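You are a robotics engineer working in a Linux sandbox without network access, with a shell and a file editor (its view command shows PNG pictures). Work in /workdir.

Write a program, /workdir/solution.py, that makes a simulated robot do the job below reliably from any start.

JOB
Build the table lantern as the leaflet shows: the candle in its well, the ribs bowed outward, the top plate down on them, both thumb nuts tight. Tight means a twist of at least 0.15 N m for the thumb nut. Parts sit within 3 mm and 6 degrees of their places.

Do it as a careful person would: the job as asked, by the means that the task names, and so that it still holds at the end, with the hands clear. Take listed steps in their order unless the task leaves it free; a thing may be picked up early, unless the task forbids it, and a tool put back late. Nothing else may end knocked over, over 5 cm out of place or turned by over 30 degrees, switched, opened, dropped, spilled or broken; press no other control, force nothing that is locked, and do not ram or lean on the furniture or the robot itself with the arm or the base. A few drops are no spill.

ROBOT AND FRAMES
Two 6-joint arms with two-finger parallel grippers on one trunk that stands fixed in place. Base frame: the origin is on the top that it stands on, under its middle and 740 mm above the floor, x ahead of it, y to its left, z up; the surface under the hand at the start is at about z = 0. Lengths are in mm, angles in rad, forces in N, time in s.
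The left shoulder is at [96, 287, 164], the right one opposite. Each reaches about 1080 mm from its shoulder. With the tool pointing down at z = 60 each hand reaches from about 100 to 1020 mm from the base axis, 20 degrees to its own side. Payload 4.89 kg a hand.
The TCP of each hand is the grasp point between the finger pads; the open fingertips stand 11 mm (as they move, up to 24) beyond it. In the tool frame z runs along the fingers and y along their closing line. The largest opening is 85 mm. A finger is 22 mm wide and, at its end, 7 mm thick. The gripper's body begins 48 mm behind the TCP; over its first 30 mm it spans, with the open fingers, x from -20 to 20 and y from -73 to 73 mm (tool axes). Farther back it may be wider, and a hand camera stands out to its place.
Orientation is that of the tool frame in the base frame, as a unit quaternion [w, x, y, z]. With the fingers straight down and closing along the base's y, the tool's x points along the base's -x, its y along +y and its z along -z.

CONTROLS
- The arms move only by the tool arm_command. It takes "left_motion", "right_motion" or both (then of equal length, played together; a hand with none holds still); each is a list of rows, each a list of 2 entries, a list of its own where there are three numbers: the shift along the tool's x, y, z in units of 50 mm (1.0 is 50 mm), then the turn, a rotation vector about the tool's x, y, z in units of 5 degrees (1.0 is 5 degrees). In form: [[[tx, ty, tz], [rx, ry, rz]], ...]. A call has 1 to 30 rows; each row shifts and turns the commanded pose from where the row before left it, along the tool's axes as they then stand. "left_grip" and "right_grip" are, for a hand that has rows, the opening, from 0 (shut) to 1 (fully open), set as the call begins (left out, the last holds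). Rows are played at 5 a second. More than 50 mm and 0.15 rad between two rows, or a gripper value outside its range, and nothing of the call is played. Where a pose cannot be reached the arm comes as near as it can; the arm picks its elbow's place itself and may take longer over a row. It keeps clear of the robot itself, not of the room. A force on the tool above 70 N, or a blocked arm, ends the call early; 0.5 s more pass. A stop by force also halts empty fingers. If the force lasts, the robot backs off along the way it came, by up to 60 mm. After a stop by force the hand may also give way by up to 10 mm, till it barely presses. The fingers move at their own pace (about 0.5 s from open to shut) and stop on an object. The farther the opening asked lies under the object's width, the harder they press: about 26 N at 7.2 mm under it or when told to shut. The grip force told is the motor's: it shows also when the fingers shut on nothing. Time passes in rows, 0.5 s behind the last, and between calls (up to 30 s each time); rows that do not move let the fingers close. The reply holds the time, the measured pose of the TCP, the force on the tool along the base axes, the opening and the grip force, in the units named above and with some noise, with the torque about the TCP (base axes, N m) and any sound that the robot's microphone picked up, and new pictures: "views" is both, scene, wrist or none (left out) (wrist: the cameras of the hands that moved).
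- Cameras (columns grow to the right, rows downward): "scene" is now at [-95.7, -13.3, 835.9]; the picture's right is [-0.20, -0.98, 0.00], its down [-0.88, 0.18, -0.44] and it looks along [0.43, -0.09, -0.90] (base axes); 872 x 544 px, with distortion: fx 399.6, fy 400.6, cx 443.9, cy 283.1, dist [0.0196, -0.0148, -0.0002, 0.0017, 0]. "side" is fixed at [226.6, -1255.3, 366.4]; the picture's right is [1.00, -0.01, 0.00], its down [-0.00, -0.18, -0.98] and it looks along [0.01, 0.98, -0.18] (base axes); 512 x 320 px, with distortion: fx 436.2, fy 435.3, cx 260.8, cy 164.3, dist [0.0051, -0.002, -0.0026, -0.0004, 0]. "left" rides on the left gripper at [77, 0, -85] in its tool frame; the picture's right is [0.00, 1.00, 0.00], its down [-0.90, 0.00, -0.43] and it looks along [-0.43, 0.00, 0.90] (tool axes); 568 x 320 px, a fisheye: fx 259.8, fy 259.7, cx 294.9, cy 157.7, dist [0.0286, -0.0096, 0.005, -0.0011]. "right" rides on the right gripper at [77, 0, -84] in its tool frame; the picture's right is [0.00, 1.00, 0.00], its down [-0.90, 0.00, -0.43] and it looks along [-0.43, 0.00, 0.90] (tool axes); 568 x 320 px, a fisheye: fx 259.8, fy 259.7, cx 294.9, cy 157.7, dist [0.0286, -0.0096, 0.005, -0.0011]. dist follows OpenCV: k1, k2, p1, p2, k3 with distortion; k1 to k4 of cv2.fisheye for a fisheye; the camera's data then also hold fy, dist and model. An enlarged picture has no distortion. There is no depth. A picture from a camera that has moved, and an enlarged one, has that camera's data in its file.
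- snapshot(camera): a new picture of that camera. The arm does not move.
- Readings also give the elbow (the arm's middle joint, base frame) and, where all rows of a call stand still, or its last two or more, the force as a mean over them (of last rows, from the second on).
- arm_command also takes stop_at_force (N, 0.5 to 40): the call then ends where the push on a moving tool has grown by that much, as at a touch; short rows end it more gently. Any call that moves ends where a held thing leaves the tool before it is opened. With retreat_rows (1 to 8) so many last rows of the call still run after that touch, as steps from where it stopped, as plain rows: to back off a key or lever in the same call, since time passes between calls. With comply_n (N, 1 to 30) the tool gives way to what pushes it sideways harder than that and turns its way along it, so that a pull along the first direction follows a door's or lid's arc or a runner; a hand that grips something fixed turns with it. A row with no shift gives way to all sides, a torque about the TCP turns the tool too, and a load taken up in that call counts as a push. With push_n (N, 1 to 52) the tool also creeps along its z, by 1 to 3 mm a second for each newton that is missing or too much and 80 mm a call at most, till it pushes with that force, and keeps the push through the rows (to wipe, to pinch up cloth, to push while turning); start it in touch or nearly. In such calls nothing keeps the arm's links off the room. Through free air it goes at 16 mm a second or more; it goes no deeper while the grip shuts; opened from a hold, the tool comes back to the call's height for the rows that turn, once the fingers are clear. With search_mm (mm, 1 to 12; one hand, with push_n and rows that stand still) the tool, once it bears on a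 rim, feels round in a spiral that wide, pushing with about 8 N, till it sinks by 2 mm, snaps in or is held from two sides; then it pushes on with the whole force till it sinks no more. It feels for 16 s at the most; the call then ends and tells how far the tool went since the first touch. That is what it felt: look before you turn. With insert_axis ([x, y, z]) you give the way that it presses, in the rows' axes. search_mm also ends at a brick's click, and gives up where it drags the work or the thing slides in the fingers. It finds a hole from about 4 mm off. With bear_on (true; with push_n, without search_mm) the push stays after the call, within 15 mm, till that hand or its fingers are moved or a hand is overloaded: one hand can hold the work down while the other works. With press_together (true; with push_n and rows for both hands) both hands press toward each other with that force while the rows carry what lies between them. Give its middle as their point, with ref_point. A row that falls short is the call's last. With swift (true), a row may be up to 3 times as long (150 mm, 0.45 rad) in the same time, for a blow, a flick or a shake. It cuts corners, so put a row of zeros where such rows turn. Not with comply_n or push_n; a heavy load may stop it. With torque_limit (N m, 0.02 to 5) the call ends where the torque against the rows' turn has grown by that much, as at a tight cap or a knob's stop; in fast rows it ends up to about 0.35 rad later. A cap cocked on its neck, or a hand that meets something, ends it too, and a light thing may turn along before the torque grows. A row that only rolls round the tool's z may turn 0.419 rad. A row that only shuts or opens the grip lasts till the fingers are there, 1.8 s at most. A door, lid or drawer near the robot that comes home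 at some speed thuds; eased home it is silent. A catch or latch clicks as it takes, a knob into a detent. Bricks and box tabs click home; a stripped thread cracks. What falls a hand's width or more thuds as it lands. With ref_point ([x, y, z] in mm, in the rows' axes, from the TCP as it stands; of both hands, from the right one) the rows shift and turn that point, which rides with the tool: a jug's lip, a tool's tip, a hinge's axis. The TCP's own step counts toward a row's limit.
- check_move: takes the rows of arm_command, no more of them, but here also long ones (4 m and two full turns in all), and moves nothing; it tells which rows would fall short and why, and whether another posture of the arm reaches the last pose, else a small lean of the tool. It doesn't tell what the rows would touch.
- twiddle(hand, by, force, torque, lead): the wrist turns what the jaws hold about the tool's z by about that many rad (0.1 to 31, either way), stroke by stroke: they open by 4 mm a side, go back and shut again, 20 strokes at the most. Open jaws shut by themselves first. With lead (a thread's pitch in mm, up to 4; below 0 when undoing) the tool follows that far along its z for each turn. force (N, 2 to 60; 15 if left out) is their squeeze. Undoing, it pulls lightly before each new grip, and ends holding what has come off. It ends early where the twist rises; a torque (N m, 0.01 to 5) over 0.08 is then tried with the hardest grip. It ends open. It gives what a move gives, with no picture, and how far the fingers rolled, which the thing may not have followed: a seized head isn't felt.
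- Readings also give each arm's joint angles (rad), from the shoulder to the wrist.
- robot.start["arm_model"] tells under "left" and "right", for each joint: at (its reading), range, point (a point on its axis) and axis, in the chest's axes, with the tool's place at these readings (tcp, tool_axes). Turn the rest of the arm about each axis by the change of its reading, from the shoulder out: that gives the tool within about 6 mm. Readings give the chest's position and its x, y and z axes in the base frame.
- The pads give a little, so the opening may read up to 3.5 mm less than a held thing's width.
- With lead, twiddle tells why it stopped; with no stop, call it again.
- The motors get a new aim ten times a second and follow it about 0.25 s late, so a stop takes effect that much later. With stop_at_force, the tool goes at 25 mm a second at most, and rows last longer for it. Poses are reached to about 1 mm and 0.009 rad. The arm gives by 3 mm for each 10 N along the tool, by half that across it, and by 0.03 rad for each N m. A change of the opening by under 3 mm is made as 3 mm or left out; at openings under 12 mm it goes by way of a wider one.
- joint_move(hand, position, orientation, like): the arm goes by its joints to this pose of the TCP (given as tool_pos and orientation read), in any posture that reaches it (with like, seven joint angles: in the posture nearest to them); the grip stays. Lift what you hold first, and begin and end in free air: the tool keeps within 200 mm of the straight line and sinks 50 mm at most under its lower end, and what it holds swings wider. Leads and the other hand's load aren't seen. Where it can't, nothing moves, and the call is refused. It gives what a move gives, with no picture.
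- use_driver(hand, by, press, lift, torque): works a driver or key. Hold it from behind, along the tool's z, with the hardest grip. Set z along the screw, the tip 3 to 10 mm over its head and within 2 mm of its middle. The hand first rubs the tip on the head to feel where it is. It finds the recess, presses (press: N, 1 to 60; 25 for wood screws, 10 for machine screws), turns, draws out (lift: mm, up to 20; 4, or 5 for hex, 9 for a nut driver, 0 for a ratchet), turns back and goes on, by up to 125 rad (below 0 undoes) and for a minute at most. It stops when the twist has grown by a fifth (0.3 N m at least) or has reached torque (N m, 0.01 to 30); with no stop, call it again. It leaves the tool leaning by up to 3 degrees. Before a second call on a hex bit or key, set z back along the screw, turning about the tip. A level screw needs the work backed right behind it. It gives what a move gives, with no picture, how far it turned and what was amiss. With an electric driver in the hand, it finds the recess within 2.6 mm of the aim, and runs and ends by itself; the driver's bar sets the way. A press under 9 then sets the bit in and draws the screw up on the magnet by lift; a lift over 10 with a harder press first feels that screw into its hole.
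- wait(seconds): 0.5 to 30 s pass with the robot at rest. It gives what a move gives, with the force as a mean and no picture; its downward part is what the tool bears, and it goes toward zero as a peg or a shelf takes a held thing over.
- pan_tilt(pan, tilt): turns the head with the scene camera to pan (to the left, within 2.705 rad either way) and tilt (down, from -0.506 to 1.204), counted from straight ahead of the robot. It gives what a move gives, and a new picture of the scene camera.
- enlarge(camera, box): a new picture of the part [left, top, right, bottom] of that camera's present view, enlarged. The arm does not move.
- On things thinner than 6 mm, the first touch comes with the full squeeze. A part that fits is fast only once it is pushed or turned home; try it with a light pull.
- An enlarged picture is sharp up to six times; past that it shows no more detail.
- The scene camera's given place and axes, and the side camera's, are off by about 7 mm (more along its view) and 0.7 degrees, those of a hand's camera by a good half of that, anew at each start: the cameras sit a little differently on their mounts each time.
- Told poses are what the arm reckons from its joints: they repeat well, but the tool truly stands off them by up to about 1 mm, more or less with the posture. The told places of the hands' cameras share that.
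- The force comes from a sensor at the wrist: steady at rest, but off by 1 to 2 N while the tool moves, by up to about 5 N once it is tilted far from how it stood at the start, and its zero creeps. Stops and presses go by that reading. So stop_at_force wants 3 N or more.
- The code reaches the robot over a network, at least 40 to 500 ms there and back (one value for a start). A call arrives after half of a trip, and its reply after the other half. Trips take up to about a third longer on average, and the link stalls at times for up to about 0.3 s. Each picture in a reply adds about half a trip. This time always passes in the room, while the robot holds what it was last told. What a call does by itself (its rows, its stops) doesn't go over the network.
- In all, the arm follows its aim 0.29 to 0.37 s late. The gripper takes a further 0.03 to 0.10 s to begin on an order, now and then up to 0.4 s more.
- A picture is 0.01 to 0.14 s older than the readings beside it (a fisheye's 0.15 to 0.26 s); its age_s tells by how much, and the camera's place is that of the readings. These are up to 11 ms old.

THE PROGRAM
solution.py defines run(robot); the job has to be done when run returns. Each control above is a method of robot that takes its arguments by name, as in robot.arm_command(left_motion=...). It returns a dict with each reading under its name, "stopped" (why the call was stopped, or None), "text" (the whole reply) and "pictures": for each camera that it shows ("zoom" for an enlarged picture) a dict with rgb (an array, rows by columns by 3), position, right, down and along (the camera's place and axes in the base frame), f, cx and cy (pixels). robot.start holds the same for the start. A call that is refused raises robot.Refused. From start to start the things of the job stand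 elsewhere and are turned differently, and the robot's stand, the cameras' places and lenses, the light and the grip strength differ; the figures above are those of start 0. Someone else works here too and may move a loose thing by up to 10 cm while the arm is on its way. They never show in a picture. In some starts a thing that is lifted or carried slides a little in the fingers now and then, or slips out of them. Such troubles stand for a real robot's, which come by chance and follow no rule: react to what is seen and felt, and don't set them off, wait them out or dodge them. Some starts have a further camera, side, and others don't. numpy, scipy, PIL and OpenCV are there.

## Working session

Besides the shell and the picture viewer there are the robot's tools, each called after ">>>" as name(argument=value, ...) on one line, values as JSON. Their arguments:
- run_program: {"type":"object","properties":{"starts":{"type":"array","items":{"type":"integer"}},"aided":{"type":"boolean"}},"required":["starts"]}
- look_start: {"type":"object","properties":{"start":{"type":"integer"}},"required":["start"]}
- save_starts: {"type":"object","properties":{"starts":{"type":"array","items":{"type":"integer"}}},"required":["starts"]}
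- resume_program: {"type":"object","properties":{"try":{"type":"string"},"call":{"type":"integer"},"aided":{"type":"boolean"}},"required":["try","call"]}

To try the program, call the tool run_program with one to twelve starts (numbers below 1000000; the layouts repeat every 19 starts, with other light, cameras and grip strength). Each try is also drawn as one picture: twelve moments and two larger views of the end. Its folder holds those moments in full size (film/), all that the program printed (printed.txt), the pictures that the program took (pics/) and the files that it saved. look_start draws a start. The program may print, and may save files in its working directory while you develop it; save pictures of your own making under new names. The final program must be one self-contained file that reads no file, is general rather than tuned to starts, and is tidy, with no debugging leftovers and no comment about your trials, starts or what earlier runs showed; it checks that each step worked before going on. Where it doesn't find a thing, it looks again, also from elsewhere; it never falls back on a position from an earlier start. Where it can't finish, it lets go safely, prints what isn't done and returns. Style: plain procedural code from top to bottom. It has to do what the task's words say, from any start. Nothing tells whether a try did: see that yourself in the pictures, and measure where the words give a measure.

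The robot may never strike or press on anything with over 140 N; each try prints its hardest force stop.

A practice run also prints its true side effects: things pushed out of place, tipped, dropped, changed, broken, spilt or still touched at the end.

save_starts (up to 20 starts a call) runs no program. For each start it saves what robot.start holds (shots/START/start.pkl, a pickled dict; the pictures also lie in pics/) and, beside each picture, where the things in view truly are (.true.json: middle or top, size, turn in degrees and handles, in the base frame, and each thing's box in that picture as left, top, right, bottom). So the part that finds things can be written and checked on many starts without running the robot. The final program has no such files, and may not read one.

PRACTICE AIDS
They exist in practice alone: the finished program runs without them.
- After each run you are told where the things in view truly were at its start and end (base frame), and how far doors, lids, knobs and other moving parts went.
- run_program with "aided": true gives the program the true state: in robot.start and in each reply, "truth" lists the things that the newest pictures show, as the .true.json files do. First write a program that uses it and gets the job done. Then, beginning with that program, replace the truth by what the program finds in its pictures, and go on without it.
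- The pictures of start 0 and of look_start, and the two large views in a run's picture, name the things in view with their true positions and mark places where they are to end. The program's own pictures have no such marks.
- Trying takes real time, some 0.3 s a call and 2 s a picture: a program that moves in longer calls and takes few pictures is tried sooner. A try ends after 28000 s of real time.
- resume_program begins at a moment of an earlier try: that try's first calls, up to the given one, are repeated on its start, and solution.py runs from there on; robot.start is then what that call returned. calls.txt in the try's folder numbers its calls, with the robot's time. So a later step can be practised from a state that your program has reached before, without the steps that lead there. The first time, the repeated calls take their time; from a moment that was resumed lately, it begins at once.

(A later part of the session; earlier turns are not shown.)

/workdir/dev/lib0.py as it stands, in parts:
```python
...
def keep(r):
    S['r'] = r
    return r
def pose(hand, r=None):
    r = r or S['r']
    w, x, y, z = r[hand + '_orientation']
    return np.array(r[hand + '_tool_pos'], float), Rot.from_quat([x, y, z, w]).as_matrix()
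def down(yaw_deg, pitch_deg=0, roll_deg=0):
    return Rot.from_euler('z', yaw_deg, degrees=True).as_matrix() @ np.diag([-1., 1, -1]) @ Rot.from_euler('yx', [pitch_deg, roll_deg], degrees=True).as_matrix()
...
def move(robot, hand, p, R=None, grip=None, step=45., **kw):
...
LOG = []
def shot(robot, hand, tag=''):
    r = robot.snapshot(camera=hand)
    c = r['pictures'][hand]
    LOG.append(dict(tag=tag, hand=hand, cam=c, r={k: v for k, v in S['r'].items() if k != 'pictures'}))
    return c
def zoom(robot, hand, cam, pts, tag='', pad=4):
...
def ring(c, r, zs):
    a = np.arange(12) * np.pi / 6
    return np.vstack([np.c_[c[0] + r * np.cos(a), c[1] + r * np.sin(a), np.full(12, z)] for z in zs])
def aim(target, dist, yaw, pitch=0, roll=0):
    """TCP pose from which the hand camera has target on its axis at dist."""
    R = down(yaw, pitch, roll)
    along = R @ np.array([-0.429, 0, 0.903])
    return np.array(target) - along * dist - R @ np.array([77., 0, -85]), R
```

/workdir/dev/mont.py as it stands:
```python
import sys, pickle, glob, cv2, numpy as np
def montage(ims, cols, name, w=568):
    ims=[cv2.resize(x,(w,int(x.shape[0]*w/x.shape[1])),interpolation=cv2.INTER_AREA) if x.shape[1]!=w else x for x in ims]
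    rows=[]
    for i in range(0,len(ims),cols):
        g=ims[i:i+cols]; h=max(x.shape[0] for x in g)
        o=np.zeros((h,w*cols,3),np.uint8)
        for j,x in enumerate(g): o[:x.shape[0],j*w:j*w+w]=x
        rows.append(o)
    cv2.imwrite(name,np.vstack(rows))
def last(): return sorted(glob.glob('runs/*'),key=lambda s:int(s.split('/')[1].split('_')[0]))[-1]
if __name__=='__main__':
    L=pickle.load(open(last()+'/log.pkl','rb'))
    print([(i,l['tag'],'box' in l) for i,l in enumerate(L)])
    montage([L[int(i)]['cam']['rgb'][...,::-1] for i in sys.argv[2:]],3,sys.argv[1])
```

View /workdir/tmp/a.png

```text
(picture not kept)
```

View /workdir/runs/008_start7/film.png

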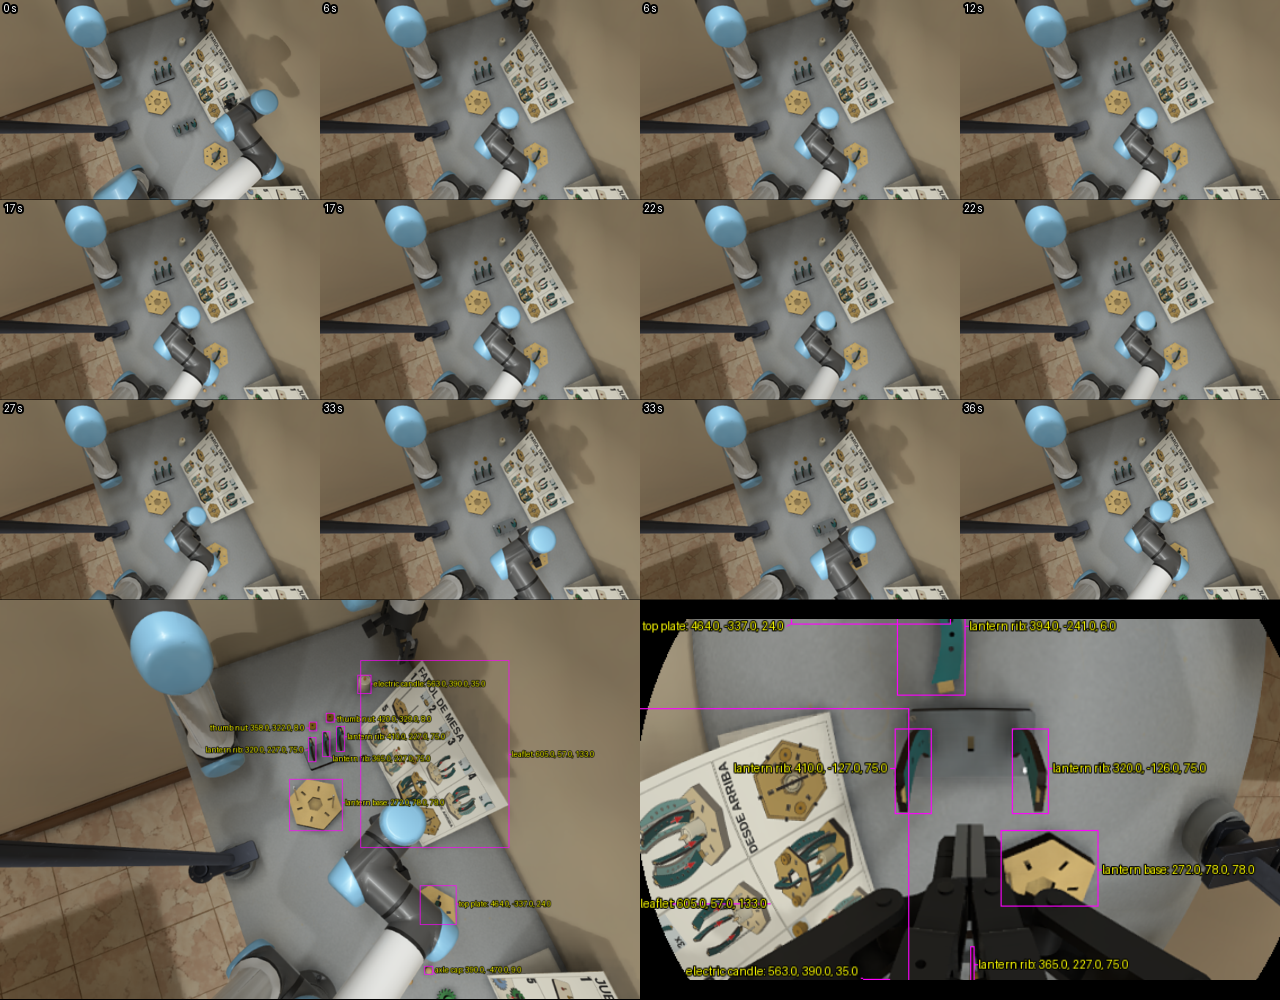

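```bash
cd /workdir; ls dev tmp; cat > dev/e6.py <<'EOF'
import io, contextlib
def run(robot):
    with contextlib.redirect_stdout(open('log.txt', 'w')):
        go(robot)
def go(robot):
    keep(robot.start)
    move(robot, 'left', [480, 420, 420])
    move(robot, 'right', [400, -126, 330])
    for tgt, d, yaw, pitch, rad, zs, tag in (
            ([170, 161, 8], 200, 90, 0, 20, [0, 15], 'nut'),
            ([170, 161, 8], 250, 120, -30, 20, [0, 15], 'nut'),
            ([242, 20, 90], 330, 110, -35, 70, [18, 160], 'rods'),
            ([0, 0, 150], 420, 150, -35, 90, [0, 300], 'mast'),
            ([0, 0, 200], 420, 110, -45, 90, [0, 400], 'mast')):
        p, R = aim(tgt, d, yaw, pitch)
        p0, R0 = pose('right')
        if tag == 'nut' and pitch == 0:
            move(robot, 'right', [p[0], p[1], 260], R)
        if tag != 'nut' or pitch:
            move(robot, 'right', [p0[0], p0[1], 260], R0)
            move(robot, 'right', [p[0], p[1], max(p[2], 260)], R)
        if tag == 'nut' and pitch: p[2] = max(p[2], 190)
        move(robot, 'right', p, R)
        c = shot(robot, 'right', tag)
        zoom(robot, 'right', c, ring(tgt, rad, zs), tag)
    move(robot, 'right', [330, -200, 330], down(60))
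    move(robot, 'left', [480, 420, 300], down(-60))
    for pitch in (0, -25):
        p, R = aim([393, 296, 35], 210, -110, pitch)
        move(robot, 'left', [p[0], p[1], 260], R)
        move(robot, 'left', p, R)
        c = shot(robot, 'left', 'candle')
        zoom(robot, 'left', c, ring([393, 296], 28, [0, 70]), 'candle')
    pickle.dump(LOG, open('log.pkl', 'wb'))
EOF
cat dev/lib0.py dev/e6.py > solution.py
```

```text
dev:
e1.py
e2.py
e3.py
e4.py
e5.py
fit0.py
geo1.py
lib0.py
mont.py
rect.py

tmp:
a.png
b.png
c.png
fit0.pkl
m0.png
m12.png
m18.png
m6.png
```

>>> run_program(starts=[0], aided=true)

```text
start 0: the program ran to its end; ended at 52 s after 36 calls; force stops 0; side effects: none; picture: runs/009_start0/film.png
truly, at the start (base frame, mm): lantern base middle [242.0, 20.0, 78.0], turned -153.0 degrees; electric candle middle [393.0, 296.0, 35.0], turned 33.0 degrees; lantern rib middle [270.0, 226.0, 75.0], turned 90.0 degrees; lantern rib middle [315.0, 226.0, 75.0], turned 90.0 degrees; lantern rib middle [360.0, 226.0, 75.0], turned 90.0 degrees; lantern rib middle [270.0, -127.0, 75.0], turned -90.0 degrees; lantern rib middle [315.0, -127.0, 75.0], turned -90.0 degrees; lantern rib middle [360.0, -127.0, 75.0], turned -90.0 degrees; top plate middle [242.0, -310.0, 24.0], turned 177.0 degrees; thumb nut middle [170.0, 161.0, 8.0], turned -126.0 degrees; thumb nut middle [184.0, 228.0, 8.0], turned -90.0 degrees; leaflet middle [543.0, -7.0, 133.0], turned -87.0 degrees
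truly, at the end (base frame, mm): lantern base middle [242.0, 20.0, 78.0], turned -153.0 degrees; electric candle middle [393.0, 296.0, 35.0], turned 33.0 degrees; lantern rib middle [270.0, 226.0, 75.0], turned 90.0 degrees; lantern rib middle [315.0, 226.0, 75.0], turned 90.0 degrees; lantern rib middle [360.0, 226.0, 75.0], turned 90.0 degrees; lantern rib middle [270.0, -127.0, 75.0], turned -90.0 degrees; lantern rib middle [315.0, -127.0, 75.0], turned -90.0 degrees; lantern rib middle [360.0, -127.0, 75.0], turned -90.0 degrees; top plate middle [242.0, -310.0, 24.0], turned 177.0 degrees; thumb nut middle [170.0, 161.0, 8.0], turned -126.0 degrees; thumb nut middle [184.0, 228.0, 8.0], turned -90.0 degrees; leaflet middle [543.0, -7.0, 133.0], turned -87.0 degrees; axle cap middle [340.0, -470.0, 9.0], turned -90.0 degrees; axle cap middle [280.0, -475.0, 9.0], turned -90.0 degrees
```

```bash
cd /workdir; grep ^move $(ls -d runs/* | tail -1)/log.txt | cut -c1-110; python3 dev/mont.py tmp/a.png 1 3 5 11 13 7 6 8 12 >/dev/null
```

```text
move left [480 420 420] err [ 0.3  0.  -0.3] [ 0.   -0.11  0.  ] F [-0.4, 0.2, -0.2] w 85.2 None 1.5
move right [ 400 -126  330] err [-0.3  0.1 -0.7] [-0.   -0.23 -0.11] F [0.8, 0.2, -0.5] w 85.2 None 3.4
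move right [170.  152.2 260. ] err [-0.2 -0.6  1. ] [-0.32  0.32  0.16] F [0.5, -0.1, -0.4] w 85.2 None 6.9
move right [170.  152.2 103.6] err [0.8 0.8 0.1] [ 0.08 -0.24  0.08] F [0.5, 0.4, -0.5] w 85.2 None 8.8
move right [170.8 153.  260. ] err [0.  0.1 0.2] [0.08 0.08 0.  ] F [-0.3, -0.2, -0.5] w 85.2 None 12.0
move right [218.3  77.4 260. ] err [0.21 0.03 0.  ] [ 0.58 -0.17 -0.31] F [0.6, 1.6, -1.1] w 85.2 None 14.3
move right [218.3  77.4 190. ] err [-0.69 -1.17  0.1 ] [-0.44  0.22  0.13] F [1.1, 1.2, -0.7] w 85.2 None 15.8
move right [217.6  76.2 260. ] err [ 0.2  0.3 -0.9] [0. 0. 0.] F [0.8, 0.5, -1.1] w 85.2 None 18.4
move right [ 301.9 -144.5  260. ] err [0.03 0.3  0.4 ] [ 0.18 -0.03 -0.04] F [1.7, 1.4, -1.4] w 85.2 None 20.7
move right [ 301.9 -144.5  227.4] err [ 0.03 -0.7  -0.04] [0.01 0.1  0.01] F [0.9, 1.7, -1.1] w 85.2 None 21.9
move right [ 301.9 -145.2  260. ] err [-0.2  0.2 -0.1] [-0.06 -0.09 -0.02] F [1.1, 1.5, -1.7] w 85.2 None 24.4
move right [ 219.4 -126.7  331.9] err [ 0.24 -0.15 -0.16] [0.1  0.04 0.19] F [0.6, -0.3, -0.7] w 85.2 None 26.
move right [ 219.4 -126.7  331.9] err [ 0.34 -0.05 -0.16] [0.09 0.16 0.09] F [0.7, -0.3, -0.8] w 85.2 None 27.
move right [ 219.7 -126.7  260. ] err [0.  0.3 0.5] [-0.05 -0.21 -0.37] F [0.5, -0.5, 0.0] w 85.2 None 30.6
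move right [  96.1 -264.1  335.1] err [ 33.48  36.78 -19.21] [-2.3  -1.74 10.42] F [1.5, 1.8, -2.2] w 85.2 Non
move right [  96.1 -264.1  335.1] err [ 33.18  36.48 -19.21] [-2.32 -1.47 10.63] F [1.3, 1.6, -1.9] w 85.2 Non
move right [ 330 -200  330] err [0.2 0.  0. ] [ 0.11 -0.2  -0.1 ] F [0.0, -0.4, -0.9] w 85.2 None 38.4
move left [480 420 300] err [ 0.3 -0.3  0. ] [0.11 0.2  0.16] F [-0.4, 0.0, 0.7] w 85.2 None 41.0
move left [397.5 308.3 260. ] err [-0.38  0.5   0.4 ] [-0.16  0.03 -0.11] F [-0.1, 0.4, 0.7] w 85.2 None 43.5
move left [397.5 308.3 139.6] err [ 0.52 -0.   -0.03] [ 0.13 -0.19 -0.11] F [-0.3, 0.1, 0.7] w 85.2 None 45.2
move left [412.2 348.7 260. ] err [-0.38  0.   -0.4 ] [-0.16 -0.13  0.09] F [0.1, -0.4, -0.3] w 85.2 None 48.4
move left [412.2 348.7 124.3] err [-0.48  0.6   0.01] [-0.01  0.24  0.  ] F [0.3, 0.1, 0.7] w 85.2 None 50.4
```

View /workdir/tmp/a.png

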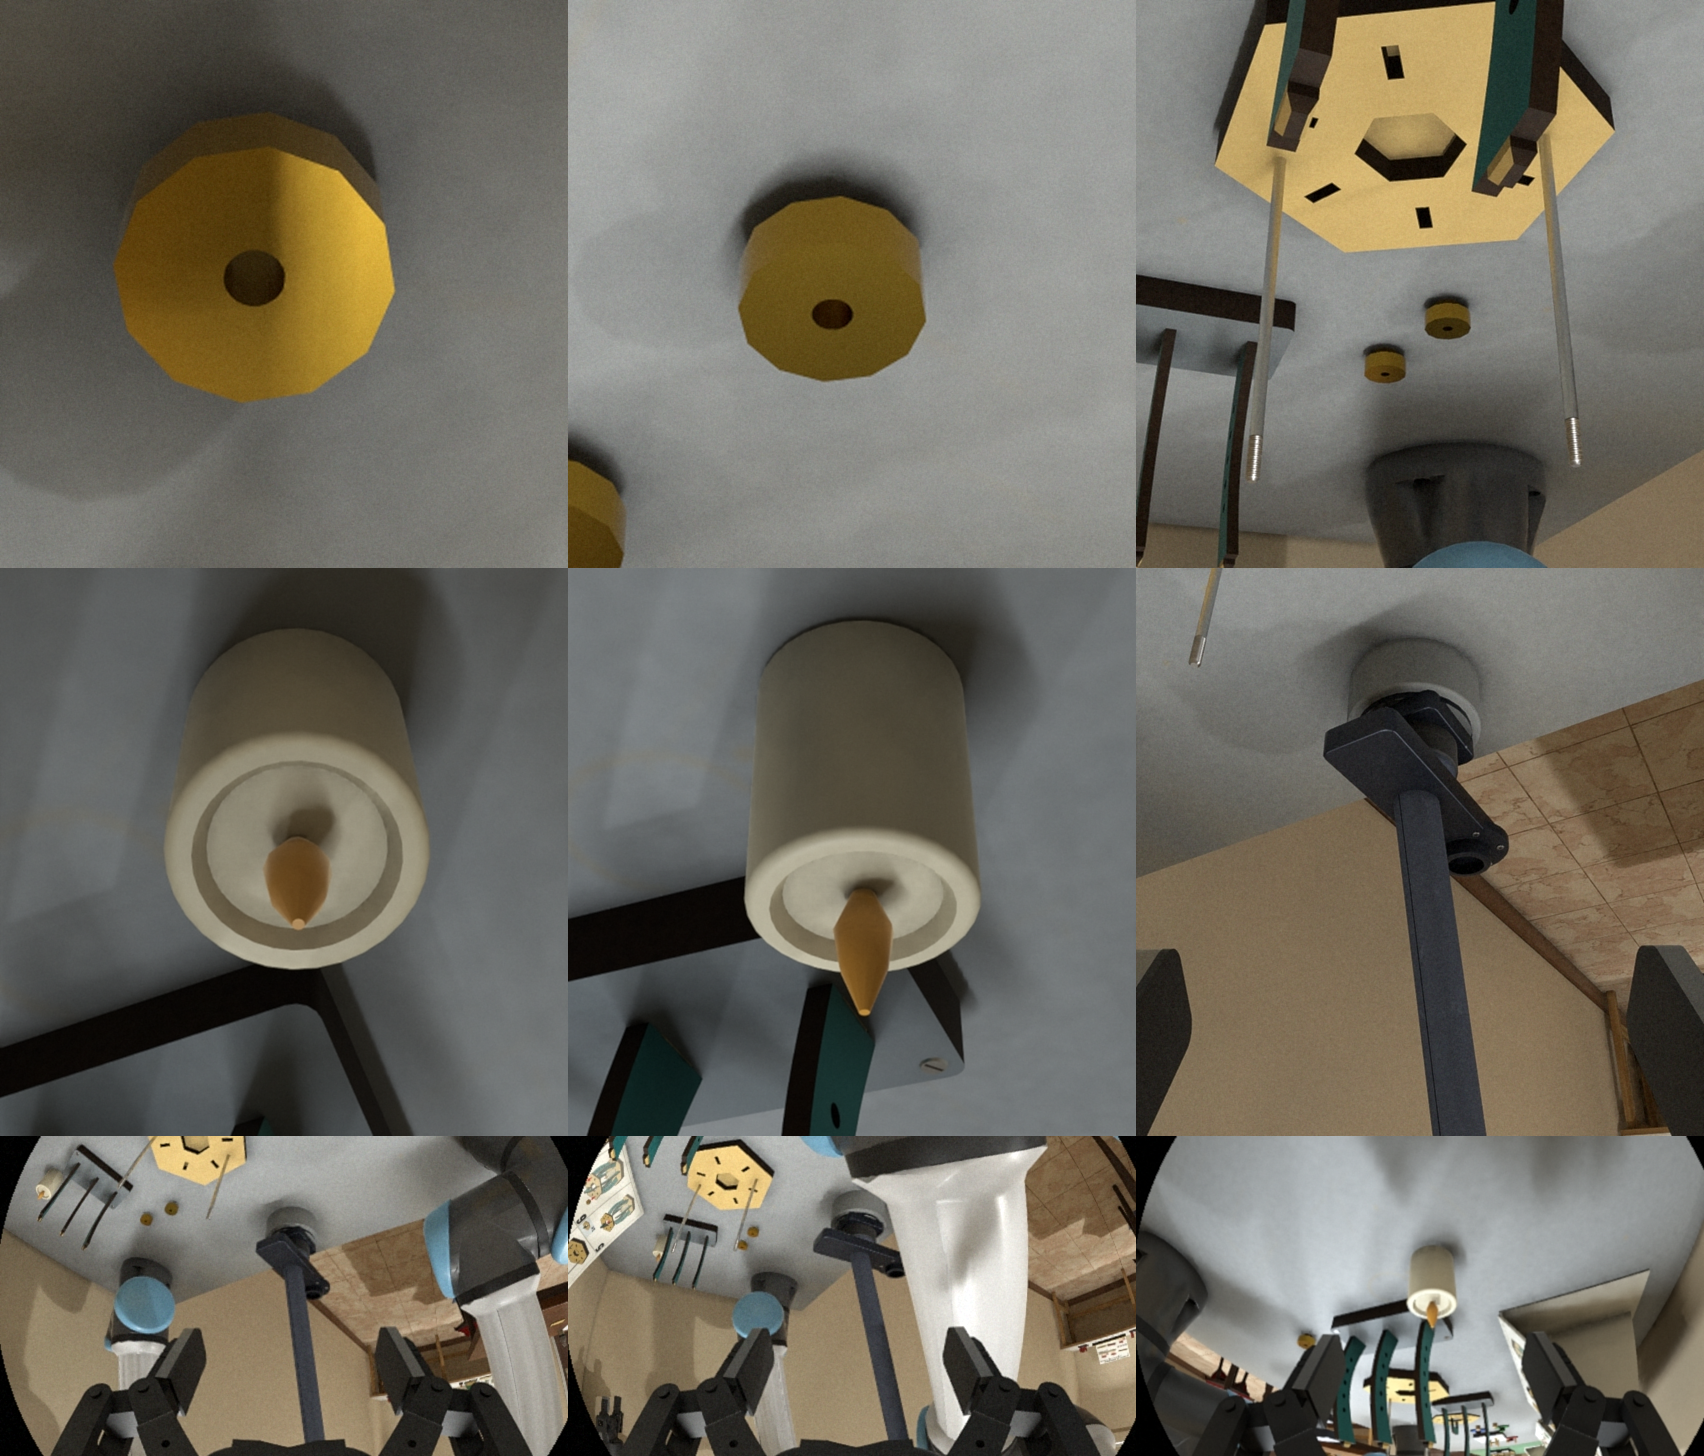

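```bash
cd /workdir; ls; ls dev runs tmp; cat dev/lib0.py; cat dev/fit0.py; cat dev/mont.py; cat dev/rect.py
```

```text
dev
pics
runs
shots
solution.py
start0
tmp
dev:
e1.py
e2.py
e3.py
e4.py
e5.py
e6.py
fit0.py
geo1.py
lib0.py
mont.py
rect.py

runs:
002_start0
003_start0
004_start0
005_start0
006_start0
007_start0
008_start0
008_start1
008_start11
008_start12
008_start19
008_start20
008_start22
008_start3
008_start5
008_start7
008_start8
008_start9
009_start0

tmp:
a.png
b.png
c.png
fit0.pkl
m0.png
m12.png
m18.png
m6.png
import numpy as np, cv2, pickle, time
from scipy.spatial.transform import Rotation as Rot
S = {}
def keep(r):
    S['r'] = r
    return r
def pose(hand, r=None):
    r = r or S['r']
    w, x, y, z = r[hand + '_orientation']
    return np.array(r[hand + '_tool_pos'], float), Rot.from_quat([x, y, z, w]).as_matrix()
def down(yaw_deg, pitch_deg=0, roll_deg=0):
    return Rot.from_euler('z', yaw_deg, degrees=True).as_matrix() @ np.diag([-1., 1, -1]) @ Rot.from_euler('yx', [pitch_deg, roll_deg], degrees=True).as_matrix()
def rows_between(p0, R0, p1, R1, step=45., turn=0.14, n=None):
    rv = Rot.from_matrix(R0.T @ R1).as_rotvec()
    n = n or max(1, int(np.ceil(max(np.linalg.norm(p1 - p0) / step, np.linalg.norm(rv) / turn))))
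    rows = []
    for i in range(n):
        R = R0 @ Rot.from_rotvec(rv * i / n).as_matrix()
        rows.append([(R.T @ (p1 - p0) / n / 50).tolist(), (np.degrees(rv / n) / 5).tolist()])
    return rows
def move(robot, hand, p, R=None, grip=None, step=45., **kw):
    p0, R0 = pose(hand)
    R = R0 if R is None else R
    rows = rows_between(p0, R0, np.array(p, float), R, step)
    while rows:
        a = {hand + '_motion': rows[:30]}
        rows = rows[30:]
        if grip is not None: a[hand + '_grip'] = grip
        r = keep(robot.arm_command(**a, **kw))
        if r['stopped']: break
    q, Q = pose(hand)
    print('move', hand, np.round(p, 1), 'err', np.round(q - p, 2), np.round(np.degrees(Rot.from_matrix(Q @ R.T).as_rotvec()), 2), 'F', r[hand + '_ft_force'], 'w', r[hand + '_width'], r['stopped'], r['clock'])
    return r
def project(cam, P):
    P = np.asarray(P, float).reshape(-1, 3)
    q = (P - cam['position']) @ np.array([cam['right'], cam['down'], cam['along']]).T
    x, y = q[:, 0] / q[:, 2], q[:, 1] / q[:, 2]
    d = cam.get('dist')
    if cam.get('model') == 'fisheye':
        rr = np.hypot(q[:, 0], q[:, 1]) + 1e-12
        t = np.arctan2(rr, q[:, 2])
        td = t * (1 + d[0] * t**2 + d[1] * t**4 + d[2] * t**6 + d[3] * t**8)
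        x, y = q[:, 0] / rr * td, q[:, 1] / rr * td
    elif d is not None:
        r2 = x * x + y * y
        k = 1 + d[0] * r2 + d[1] * r2**2 + d[4] * r2**3
        x, y = x * k + 2 * d[2] * x * y + d[3] * (r2 + 2 * x * x), y * k + d[2] * (r2 + 2 * y * y) + 2 * d[3] * x * y
    return np.c_[cam['f'] * x + cam['cx'], cam.get('fy', cam['f']) * y + cam['cy']]
LOG = []
def shot(robot, hand, tag=''):
    r = robot.snapshot(camera=hand)
    c = r['pictures'][hand]
    LOG.append(dict(tag=tag, hand=hand, cam=c, r={k: v for k, v in S['r'].items() if k != 'pictures'}))
    return c
def zoom(robot, hand, cam, pts, tag='', pad=4):
    u = project(cam, pts)
    h, w = cam['rgb'].shape[:2]
    box = [max(0, int(u[:, 0].min() - pad)), max(0, int(u[:, 1].min() - pad)), min(w, int(u[:, 0].max() + pad)), min(h, int(u[:, 1].max() + pad))]
    r = robot.enlarge(camera=hand, box=box)
    c = r['pictures']['zoom']
    print('zoom', box, {k: (v if k != 'rgb' else v.shape) for k, v in c.items()}, r['text'])
    LOG.append(dict(tag=tag, hand=hand, cam=c, box=box, r={k: v for k, v in S['r'].items() if k != 'pictures'}))
    return c
def ring(c, r, zs):
    a = np.arange(12) * np.pi / 6
    return np.vstack([np.c_[c[0] + r * np.cos(a), c[1] + r * np.sin(a), np.full(12, z)] for z in zs])
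def aim(target, dist, yaw, pitch=0, roll=0):
    """TCP pose from which the hand camera has target on its axis at dist."""
    R = down(yaw, pitch, roll)
    along = R @ np.array([-0.429, 0, 0.903])
    return np.array(target) - along * dist - R @ np.array([77., 0, -85]), R
import sys; sys.path.insert(0,'dev')
from lib0 import *
from scipy.optimize import least_squares
from scipy.ndimage import map_coordinates, gaussian_filter
np.set_printoptions(suppress=True, linewidth=170, precision=3)
def axes(c): return np.array([c['right'],c['down'],c['along']]).T
def corrected(c, m):
    Rc=axes(c); U,_,V=np.linalg.svd(Rc); Rc=U@V
    R=Rc@Rot.from_rotvec(m[3:6]).as_matrix()
    return dict(c, position=c['position']+Rc@m[:3], right=R[:,0],down=R[:,1],along=R[:,2])
def poly_edges(V, step, inset=0.8):
    """points and outward normals for ccw polygon"""
    P,N=[],[]
    for a,b in zip(V,np.roll(V,-1,0)):
        L=np.linalg.norm(b-a); t=(b-a)/L
        n=step if isinstance(step,int) else max(2,int(L/step))
        for s in np.linspace(inset,L-inset,n): P.append(a+t*s); N.append([t[1],-t[0]])
    return np.array(P),np.array(N)
def hexagon(r,ph=0): 
    a=np.arange(6)*np.pi/3+ph; return np.c_[r*np.cos(a),r*np.sin(a)]
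def rot2(a): return np.array([[np.cos(a),-np.sin(a)],[np.sin(a),np.cos(a)]])
def plate_model(g):
    Ro,rs,ls,ws,Rw=g[:5]
    P,N=poly_edges(hexagon(Ro),30); Ps,Ns=[P],[N]
    P,N=poly_edges(hexagon(Rw),10); Ps.append(P); Ns.append(-N)
    for k in range(6):
        V=np.array([[rs-ls/2,-ws/2],[rs+ls/2,-ws/2],[rs+ls/2,ws/2],[rs-ls/2,ws/2]])@rot2(np.pi/6+k*np.pi/3).T
        P,N=poly_edges(V,6); Ps.append(P); Ns.append(-N)
    return np.vstack(Ps),np.vstack(Ns)
def measure(cam,img,P,N,reach):
    u=project(cam,P); n=project(cam,P+0.1*N)-u
    T=np.cross(N,[0,0,1.]); t=project(cam,P+0.1*T)-u; t/=np.linalg.norm(t,axis=1)[:,None]
    m=np.c_[t[:,1],-t[:,0]]; m*=np.sign((m*n).sum(1))[:,None]
    s=np.arange(-reach,reach+0.01,0.25)
    q=u[:,None]+s[None,:,None]*m[:,None]
    prof=sum(map_coordinates(img,[q[...,1]+k*t[:,None,1],q[...,0]+k*t[:,None,0]],order=1,mode='nearest') for k in (-1,0,1))/3
    g=-np.gradient(prof,axis=1)*4
    i=g[:,1:-1].argmax(1)+1; j=np.arange(len(P))
    a,b,c=g[j,i-1],g[j,i],g[j,i+1]
    d=s[i]+0.25*np.clip((a-c)/(2*(a-2*b+c)-1e-9),-1,1)
    return u+d[:,None]*m,m,b
if __name__=='__main__':
    L=pickle.load(open('runs/004_start0/log.pkl','rb'))
    views=[l['cam'] for l in L if 'box' in l and l['tag']=='base']
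    tops=[l['cam'] for l in L if 'box' in l and l['tag']=='top']
    def world(x,g):
        P,N=plate_model(g); R=rot2(x[2])
        return np.c_[P@R.T+x[:2],np.full(len(P),x[3])],np.c_[N@R.T,np.zeros(len(N))]
    nv=len(views)+len(tops)
    x=np.r_[np.zeros(6),242,20,np.radians(-153),18, 47,16.4,6.4,23, 242,-310,np.radians(177),6, 47,13,7,26, 0, np.zeros(6*nv)]
    def parts(x,i):
        c=corrected((views+tops)[i],x[:6]+x[23+6*i:29+6*i])
        if i<len(views): return (c,)+world(x[6:10],np.r_[82,x[10:14]])
        return (c,)+world(x[14:18],np.r_[76,x[18:22]])
    for reach in (20,12,8,5,3,3,2):
        obs=[]
        for i in range(nv):
            c,P,N=parts(x,i)
            img=gaussian_filter(c['rgb'][...,0].astype(float),0.8)
            obs.append(measure(c,img,P,N,reach))
        def res(x,show=False):
            o=[]
            for i in range(nv):
                c,P,N=parts(x,i); u,m,b=obs[i]
                r=(((project(c,P)-u)*m).sum(1)+x[22])[b>5]
                o.append(r)
                if show: print(i,len(r),np.median(abs(r)),x[23+6*i:26+6*i],np.degrees(x[26+6*i:29+6*i]))
            return np.concatenate(o+[x[23:]/np.tile([.3,.3,.3,.001,.001,.001],nv)*0.3])
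        x=least_squares(res,x,loss='soft_l1' if reach>4 else 'cauchy',f_scale=0.3,x_scale='jac',max_nfev=15).x
        print(reach,x[:3],np.degrees(x[3:6]),x[6:23])
    res(x,True)
    pickle.dump(x,open('tmp/fit0.pkl','wb'))
import sys, pickle, glob, cv2, numpy as np
def montage(ims, cols, name, w=568):
    ims=[cv2.resize(x,(w,int(x.shape[0]*w/x.shape[1])),interpolation=cv2.INTER_AREA) if x.shape[1]!=w else x for x in ims]
    rows=[]
    for i in range(0,len(ims),cols):
        g=ims[i:i+cols]; h=max(x.shape[0] for x in g)
        o=np.zeros((h,w*cols,3),np.uint8)
        for j,x in enumerate(g): o[:x.shape[0],j*w:j*w+w]=x
        rows.append(o)
    cv2.imwrite(name,np.vstack(rows))
def last(): return sorted(glob.glob('runs/*'),key=lambda s:int(s.split('/')[1].split('_')[0]))[-1]
if __name__=='__main__':
    L=pickle.load(open(last()+'/log.pkl','rb'))
    print([(i,l['tag'],'box' in l) for i,l in enumerate(L)])
    montage([L[int(i)]['cam']['rgb'][...,::-1] for i in sys.argv[2:]],3,sys.argv[1])
from fit0 import *
def rectify(cam, O, U, V, ur, vr, s=5, grid=10):
    us=np.arange(ur[0],ur[1],1/s); vs=np.arange(vr[1],vr[0],-1/s)
    a,b=np.meshgrid(us,vs)
    P=np.array(O,float)+a[...,None]*np.array(U,float)+b[...,None]*np.array(V,float)
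    q=project(cam,P).reshape(a.shape+(2,)).astype(np.float32)
    im=cv2.remap(cam['rgb'][...,::-1].copy(),q[...,0],q[...,1],cv2.INTER_CUBIC)
    im=(255*(im/255.)**0.7).astype(np.uint8)
    if grid:
        ov=im.copy()
        for u in np.arange(np.ceil(ur[0]/grid)*grid,ur[1],grid):
            x=int(round((u-ur[0])*s)); cv2.line(ov,(x,0),(x,im.shape[0]),(255,255,255),1); cv2.putText(im,'%g'%u,(x+1,10),0,0.35,(0,0,255))
        for v in np.arange(np.ceil(vr[0]/grid)*grid,vr[1],grid):
            y=int(round((vr[1]-v)*s)); cv2.line(ov,(0,y),(im.shape[1],y),(255,255,255),1); cv2.putText(im,'%g'%v,(0,y-1),0,0.35,(0,0,255))
        im=cv2.addWeighted(im,0.8,ov,0.2,0)
    return im
```

View /workdir/start0/pics/000_scene.png

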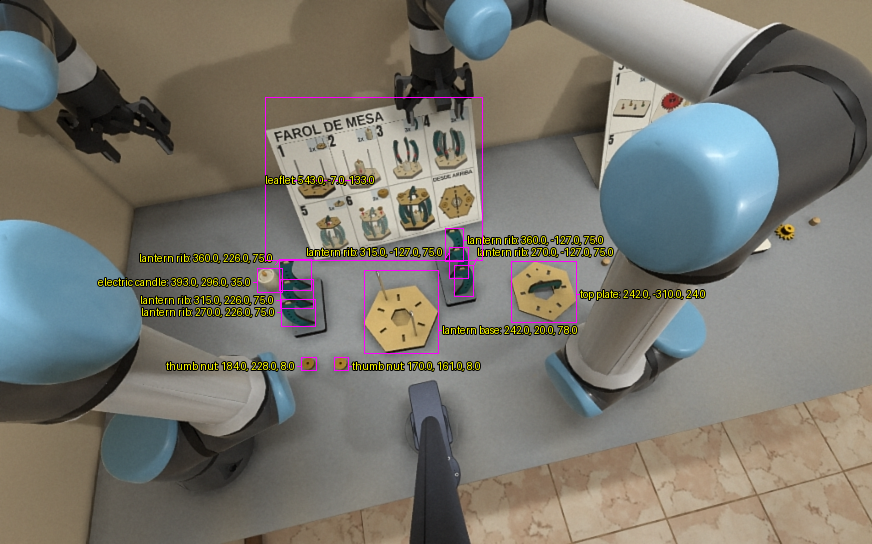

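```bash
cd /workdir; python3 dev/mont.py tmp/a.png 1 3 5 11 13 7; cat dev/e6.py; python3 - <<'E'
import json,glob,pickle
for s in range(19):
    T={}
    for f in sorted(glob.glob(f'shots/{s}/pics/*.true.json')):
        d=json.load(open(f))
        if s==0 and 'scene' in f: print(json.dumps(d)[:1500])
E
```

```text
[(0, 'nut', False), (1, 'nut', True), (2, 'nut', False), (3, 'nut', True), (4, 'rods', False), (5, 'rods', True), (6, 'mast', False), (7, 'mast', True), (8, 'mast', False), (9, 'mast', True), (10, 'candle', False), (11, 'candle', True), (12, 'candle', False), (13, 'candle', True)]
import io, contextlib
def run(robot):
    with contextlib.redirect_stdout(open('log.txt', 'w')):
        go(robot)
def go(robot):
    keep(robot.start)
    move(robot, 'left', [480, 420, 420])
    move(robot, 'right', [400, -126, 330])
    for tgt, d, yaw, pitch, rad, zs, tag in (
            ([170, 161, 8], 200, 90, 0, 20, [0, 15], 'nut'),
            ([170, 161, 8], 250, 120, -30, 20, [0, 15], 'nut'),
            ([242, 20, 90], 330, 110, -35, 70, [18, 160], 'rods'),
            ([0, 0, 150], 420, 150, -35, 90, [0, 300], 'mast'),
            ([0, 0, 200], 420, 110, -45, 90, [0, 400], 'mast')):
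        p, R = aim(tgt, d, yaw, pitch)
        p0, R0 = pose('right')
        if tag == 'nut' and pitch == 0:
            move(robot, 'right', [p[0], p[1], 260], R)
        if tag != 'nut' or pitch:
            move(robot, 'right', [p0[0], p0[1], 260], R0)
            move(robot, 'right', [p[0], p[1], max(p[2], 260)], R)
        if tag == 'nut' and pitch: p[2] = max(p[2], 190)
        move(robot, 'right', p, R)
        c = shot(robot, 'right', tag)
        zoom(robot, 'right', c, ring(tgt, rad, zs), tag)
    move(robot, 'right', [330, -200, 330], down(60))
    move(robot, 'left', [480, 420, 300], down(-60))
    for pitch in (0, -25):
        p, R = aim([393, 296, 35], 210, -110, pitch)
        move(robot, 'left', [p[0], p[1], 260], R)
        move(robot, 'left', p, R)
        c = shot(robot, 'left', 'candle')
        zoom(robot, 'left', c, ring([393, 296], 28, [0, 70]), 'candle')
    pickle.dump(LOG, open('log.pkl', 'wb'))
{"time_s": 0.0, "things": [{"name": "lantern base", "centre": [242.0, 20.0, 78.0], "size": [164.0, 142.0, 156.0], "yaw": -153.0, "tilt": 0, "foot_top_z": [0.0, 156.0], "box": [364, 270, 438, 353]}, {"name": "electric candle", "centre": [393.0, 296.0, 35.0], "size": [38.0, 38.0, 69.0], "yaw": 33.0, "tilt": 0, "foot_top_z": [0.0, 69.0], "box": [257, 268, 282, 292]}, {"name": "lantern rib", "centre": [270.0, 226.0, 75.0], "size": [41.0, 6.0, 137.0], "yaw": 90.0, "tilt": 0, "foot_top_z": [7.0, 144.0], "box": [281, 299, 315, 326]}, {"name": "lantern rib", "centre": [315.0, 226.0, 75.0], "size": [41.0, 6.0, 137.0], "yaw": 90.0, "tilt": 0, "foot_top_z": [7.0, 144.0], "box": [280, 279, 313, 308]}, {"name": "lantern rib", "centre": [360.0, 226.0, 75.0], "size": [41.0, 6.0, 137.0], "yaw": 90.0, "tilt": 0, "foot_top_z": [7.0, 144.0], "box": [279, 259, 311, 290]},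 {"name": "lantern rib", "centre": [270.0, -127.0, 75.0], "size": [41.0, 6.0, 137.0], "yaw": -90.0, "tilt": 0, "foot_top_z": [7.0, 144.0], "box": [454, 265, 473, 296]}, {"name": "lantern rib", "centre": [315.0, -127.0, 75.0], "size": [41.0, 6.0, 137.0], "yaw": -90.0, "tilt": 0, "foot_top_z": [7.0, 144.0], "box": [449, 247, 468, 278]}, {"name": "lantern rib", "centre": [360.0, -127.0, 75.0], "size": [41.0, 6.0, 137.0], "yaw": -90.0, "tilt": 0, "foot_top_z": [7.0, 144.0], "box": [445, 228, 463, 261]}, {"name": "top plate", "centre": [242.0, -310.0, 24.0], "size": [152.0, 132.0, 48.0], "yaw": 177.0, "tilt": 0, "foot_top_z": [0.0, 4
```

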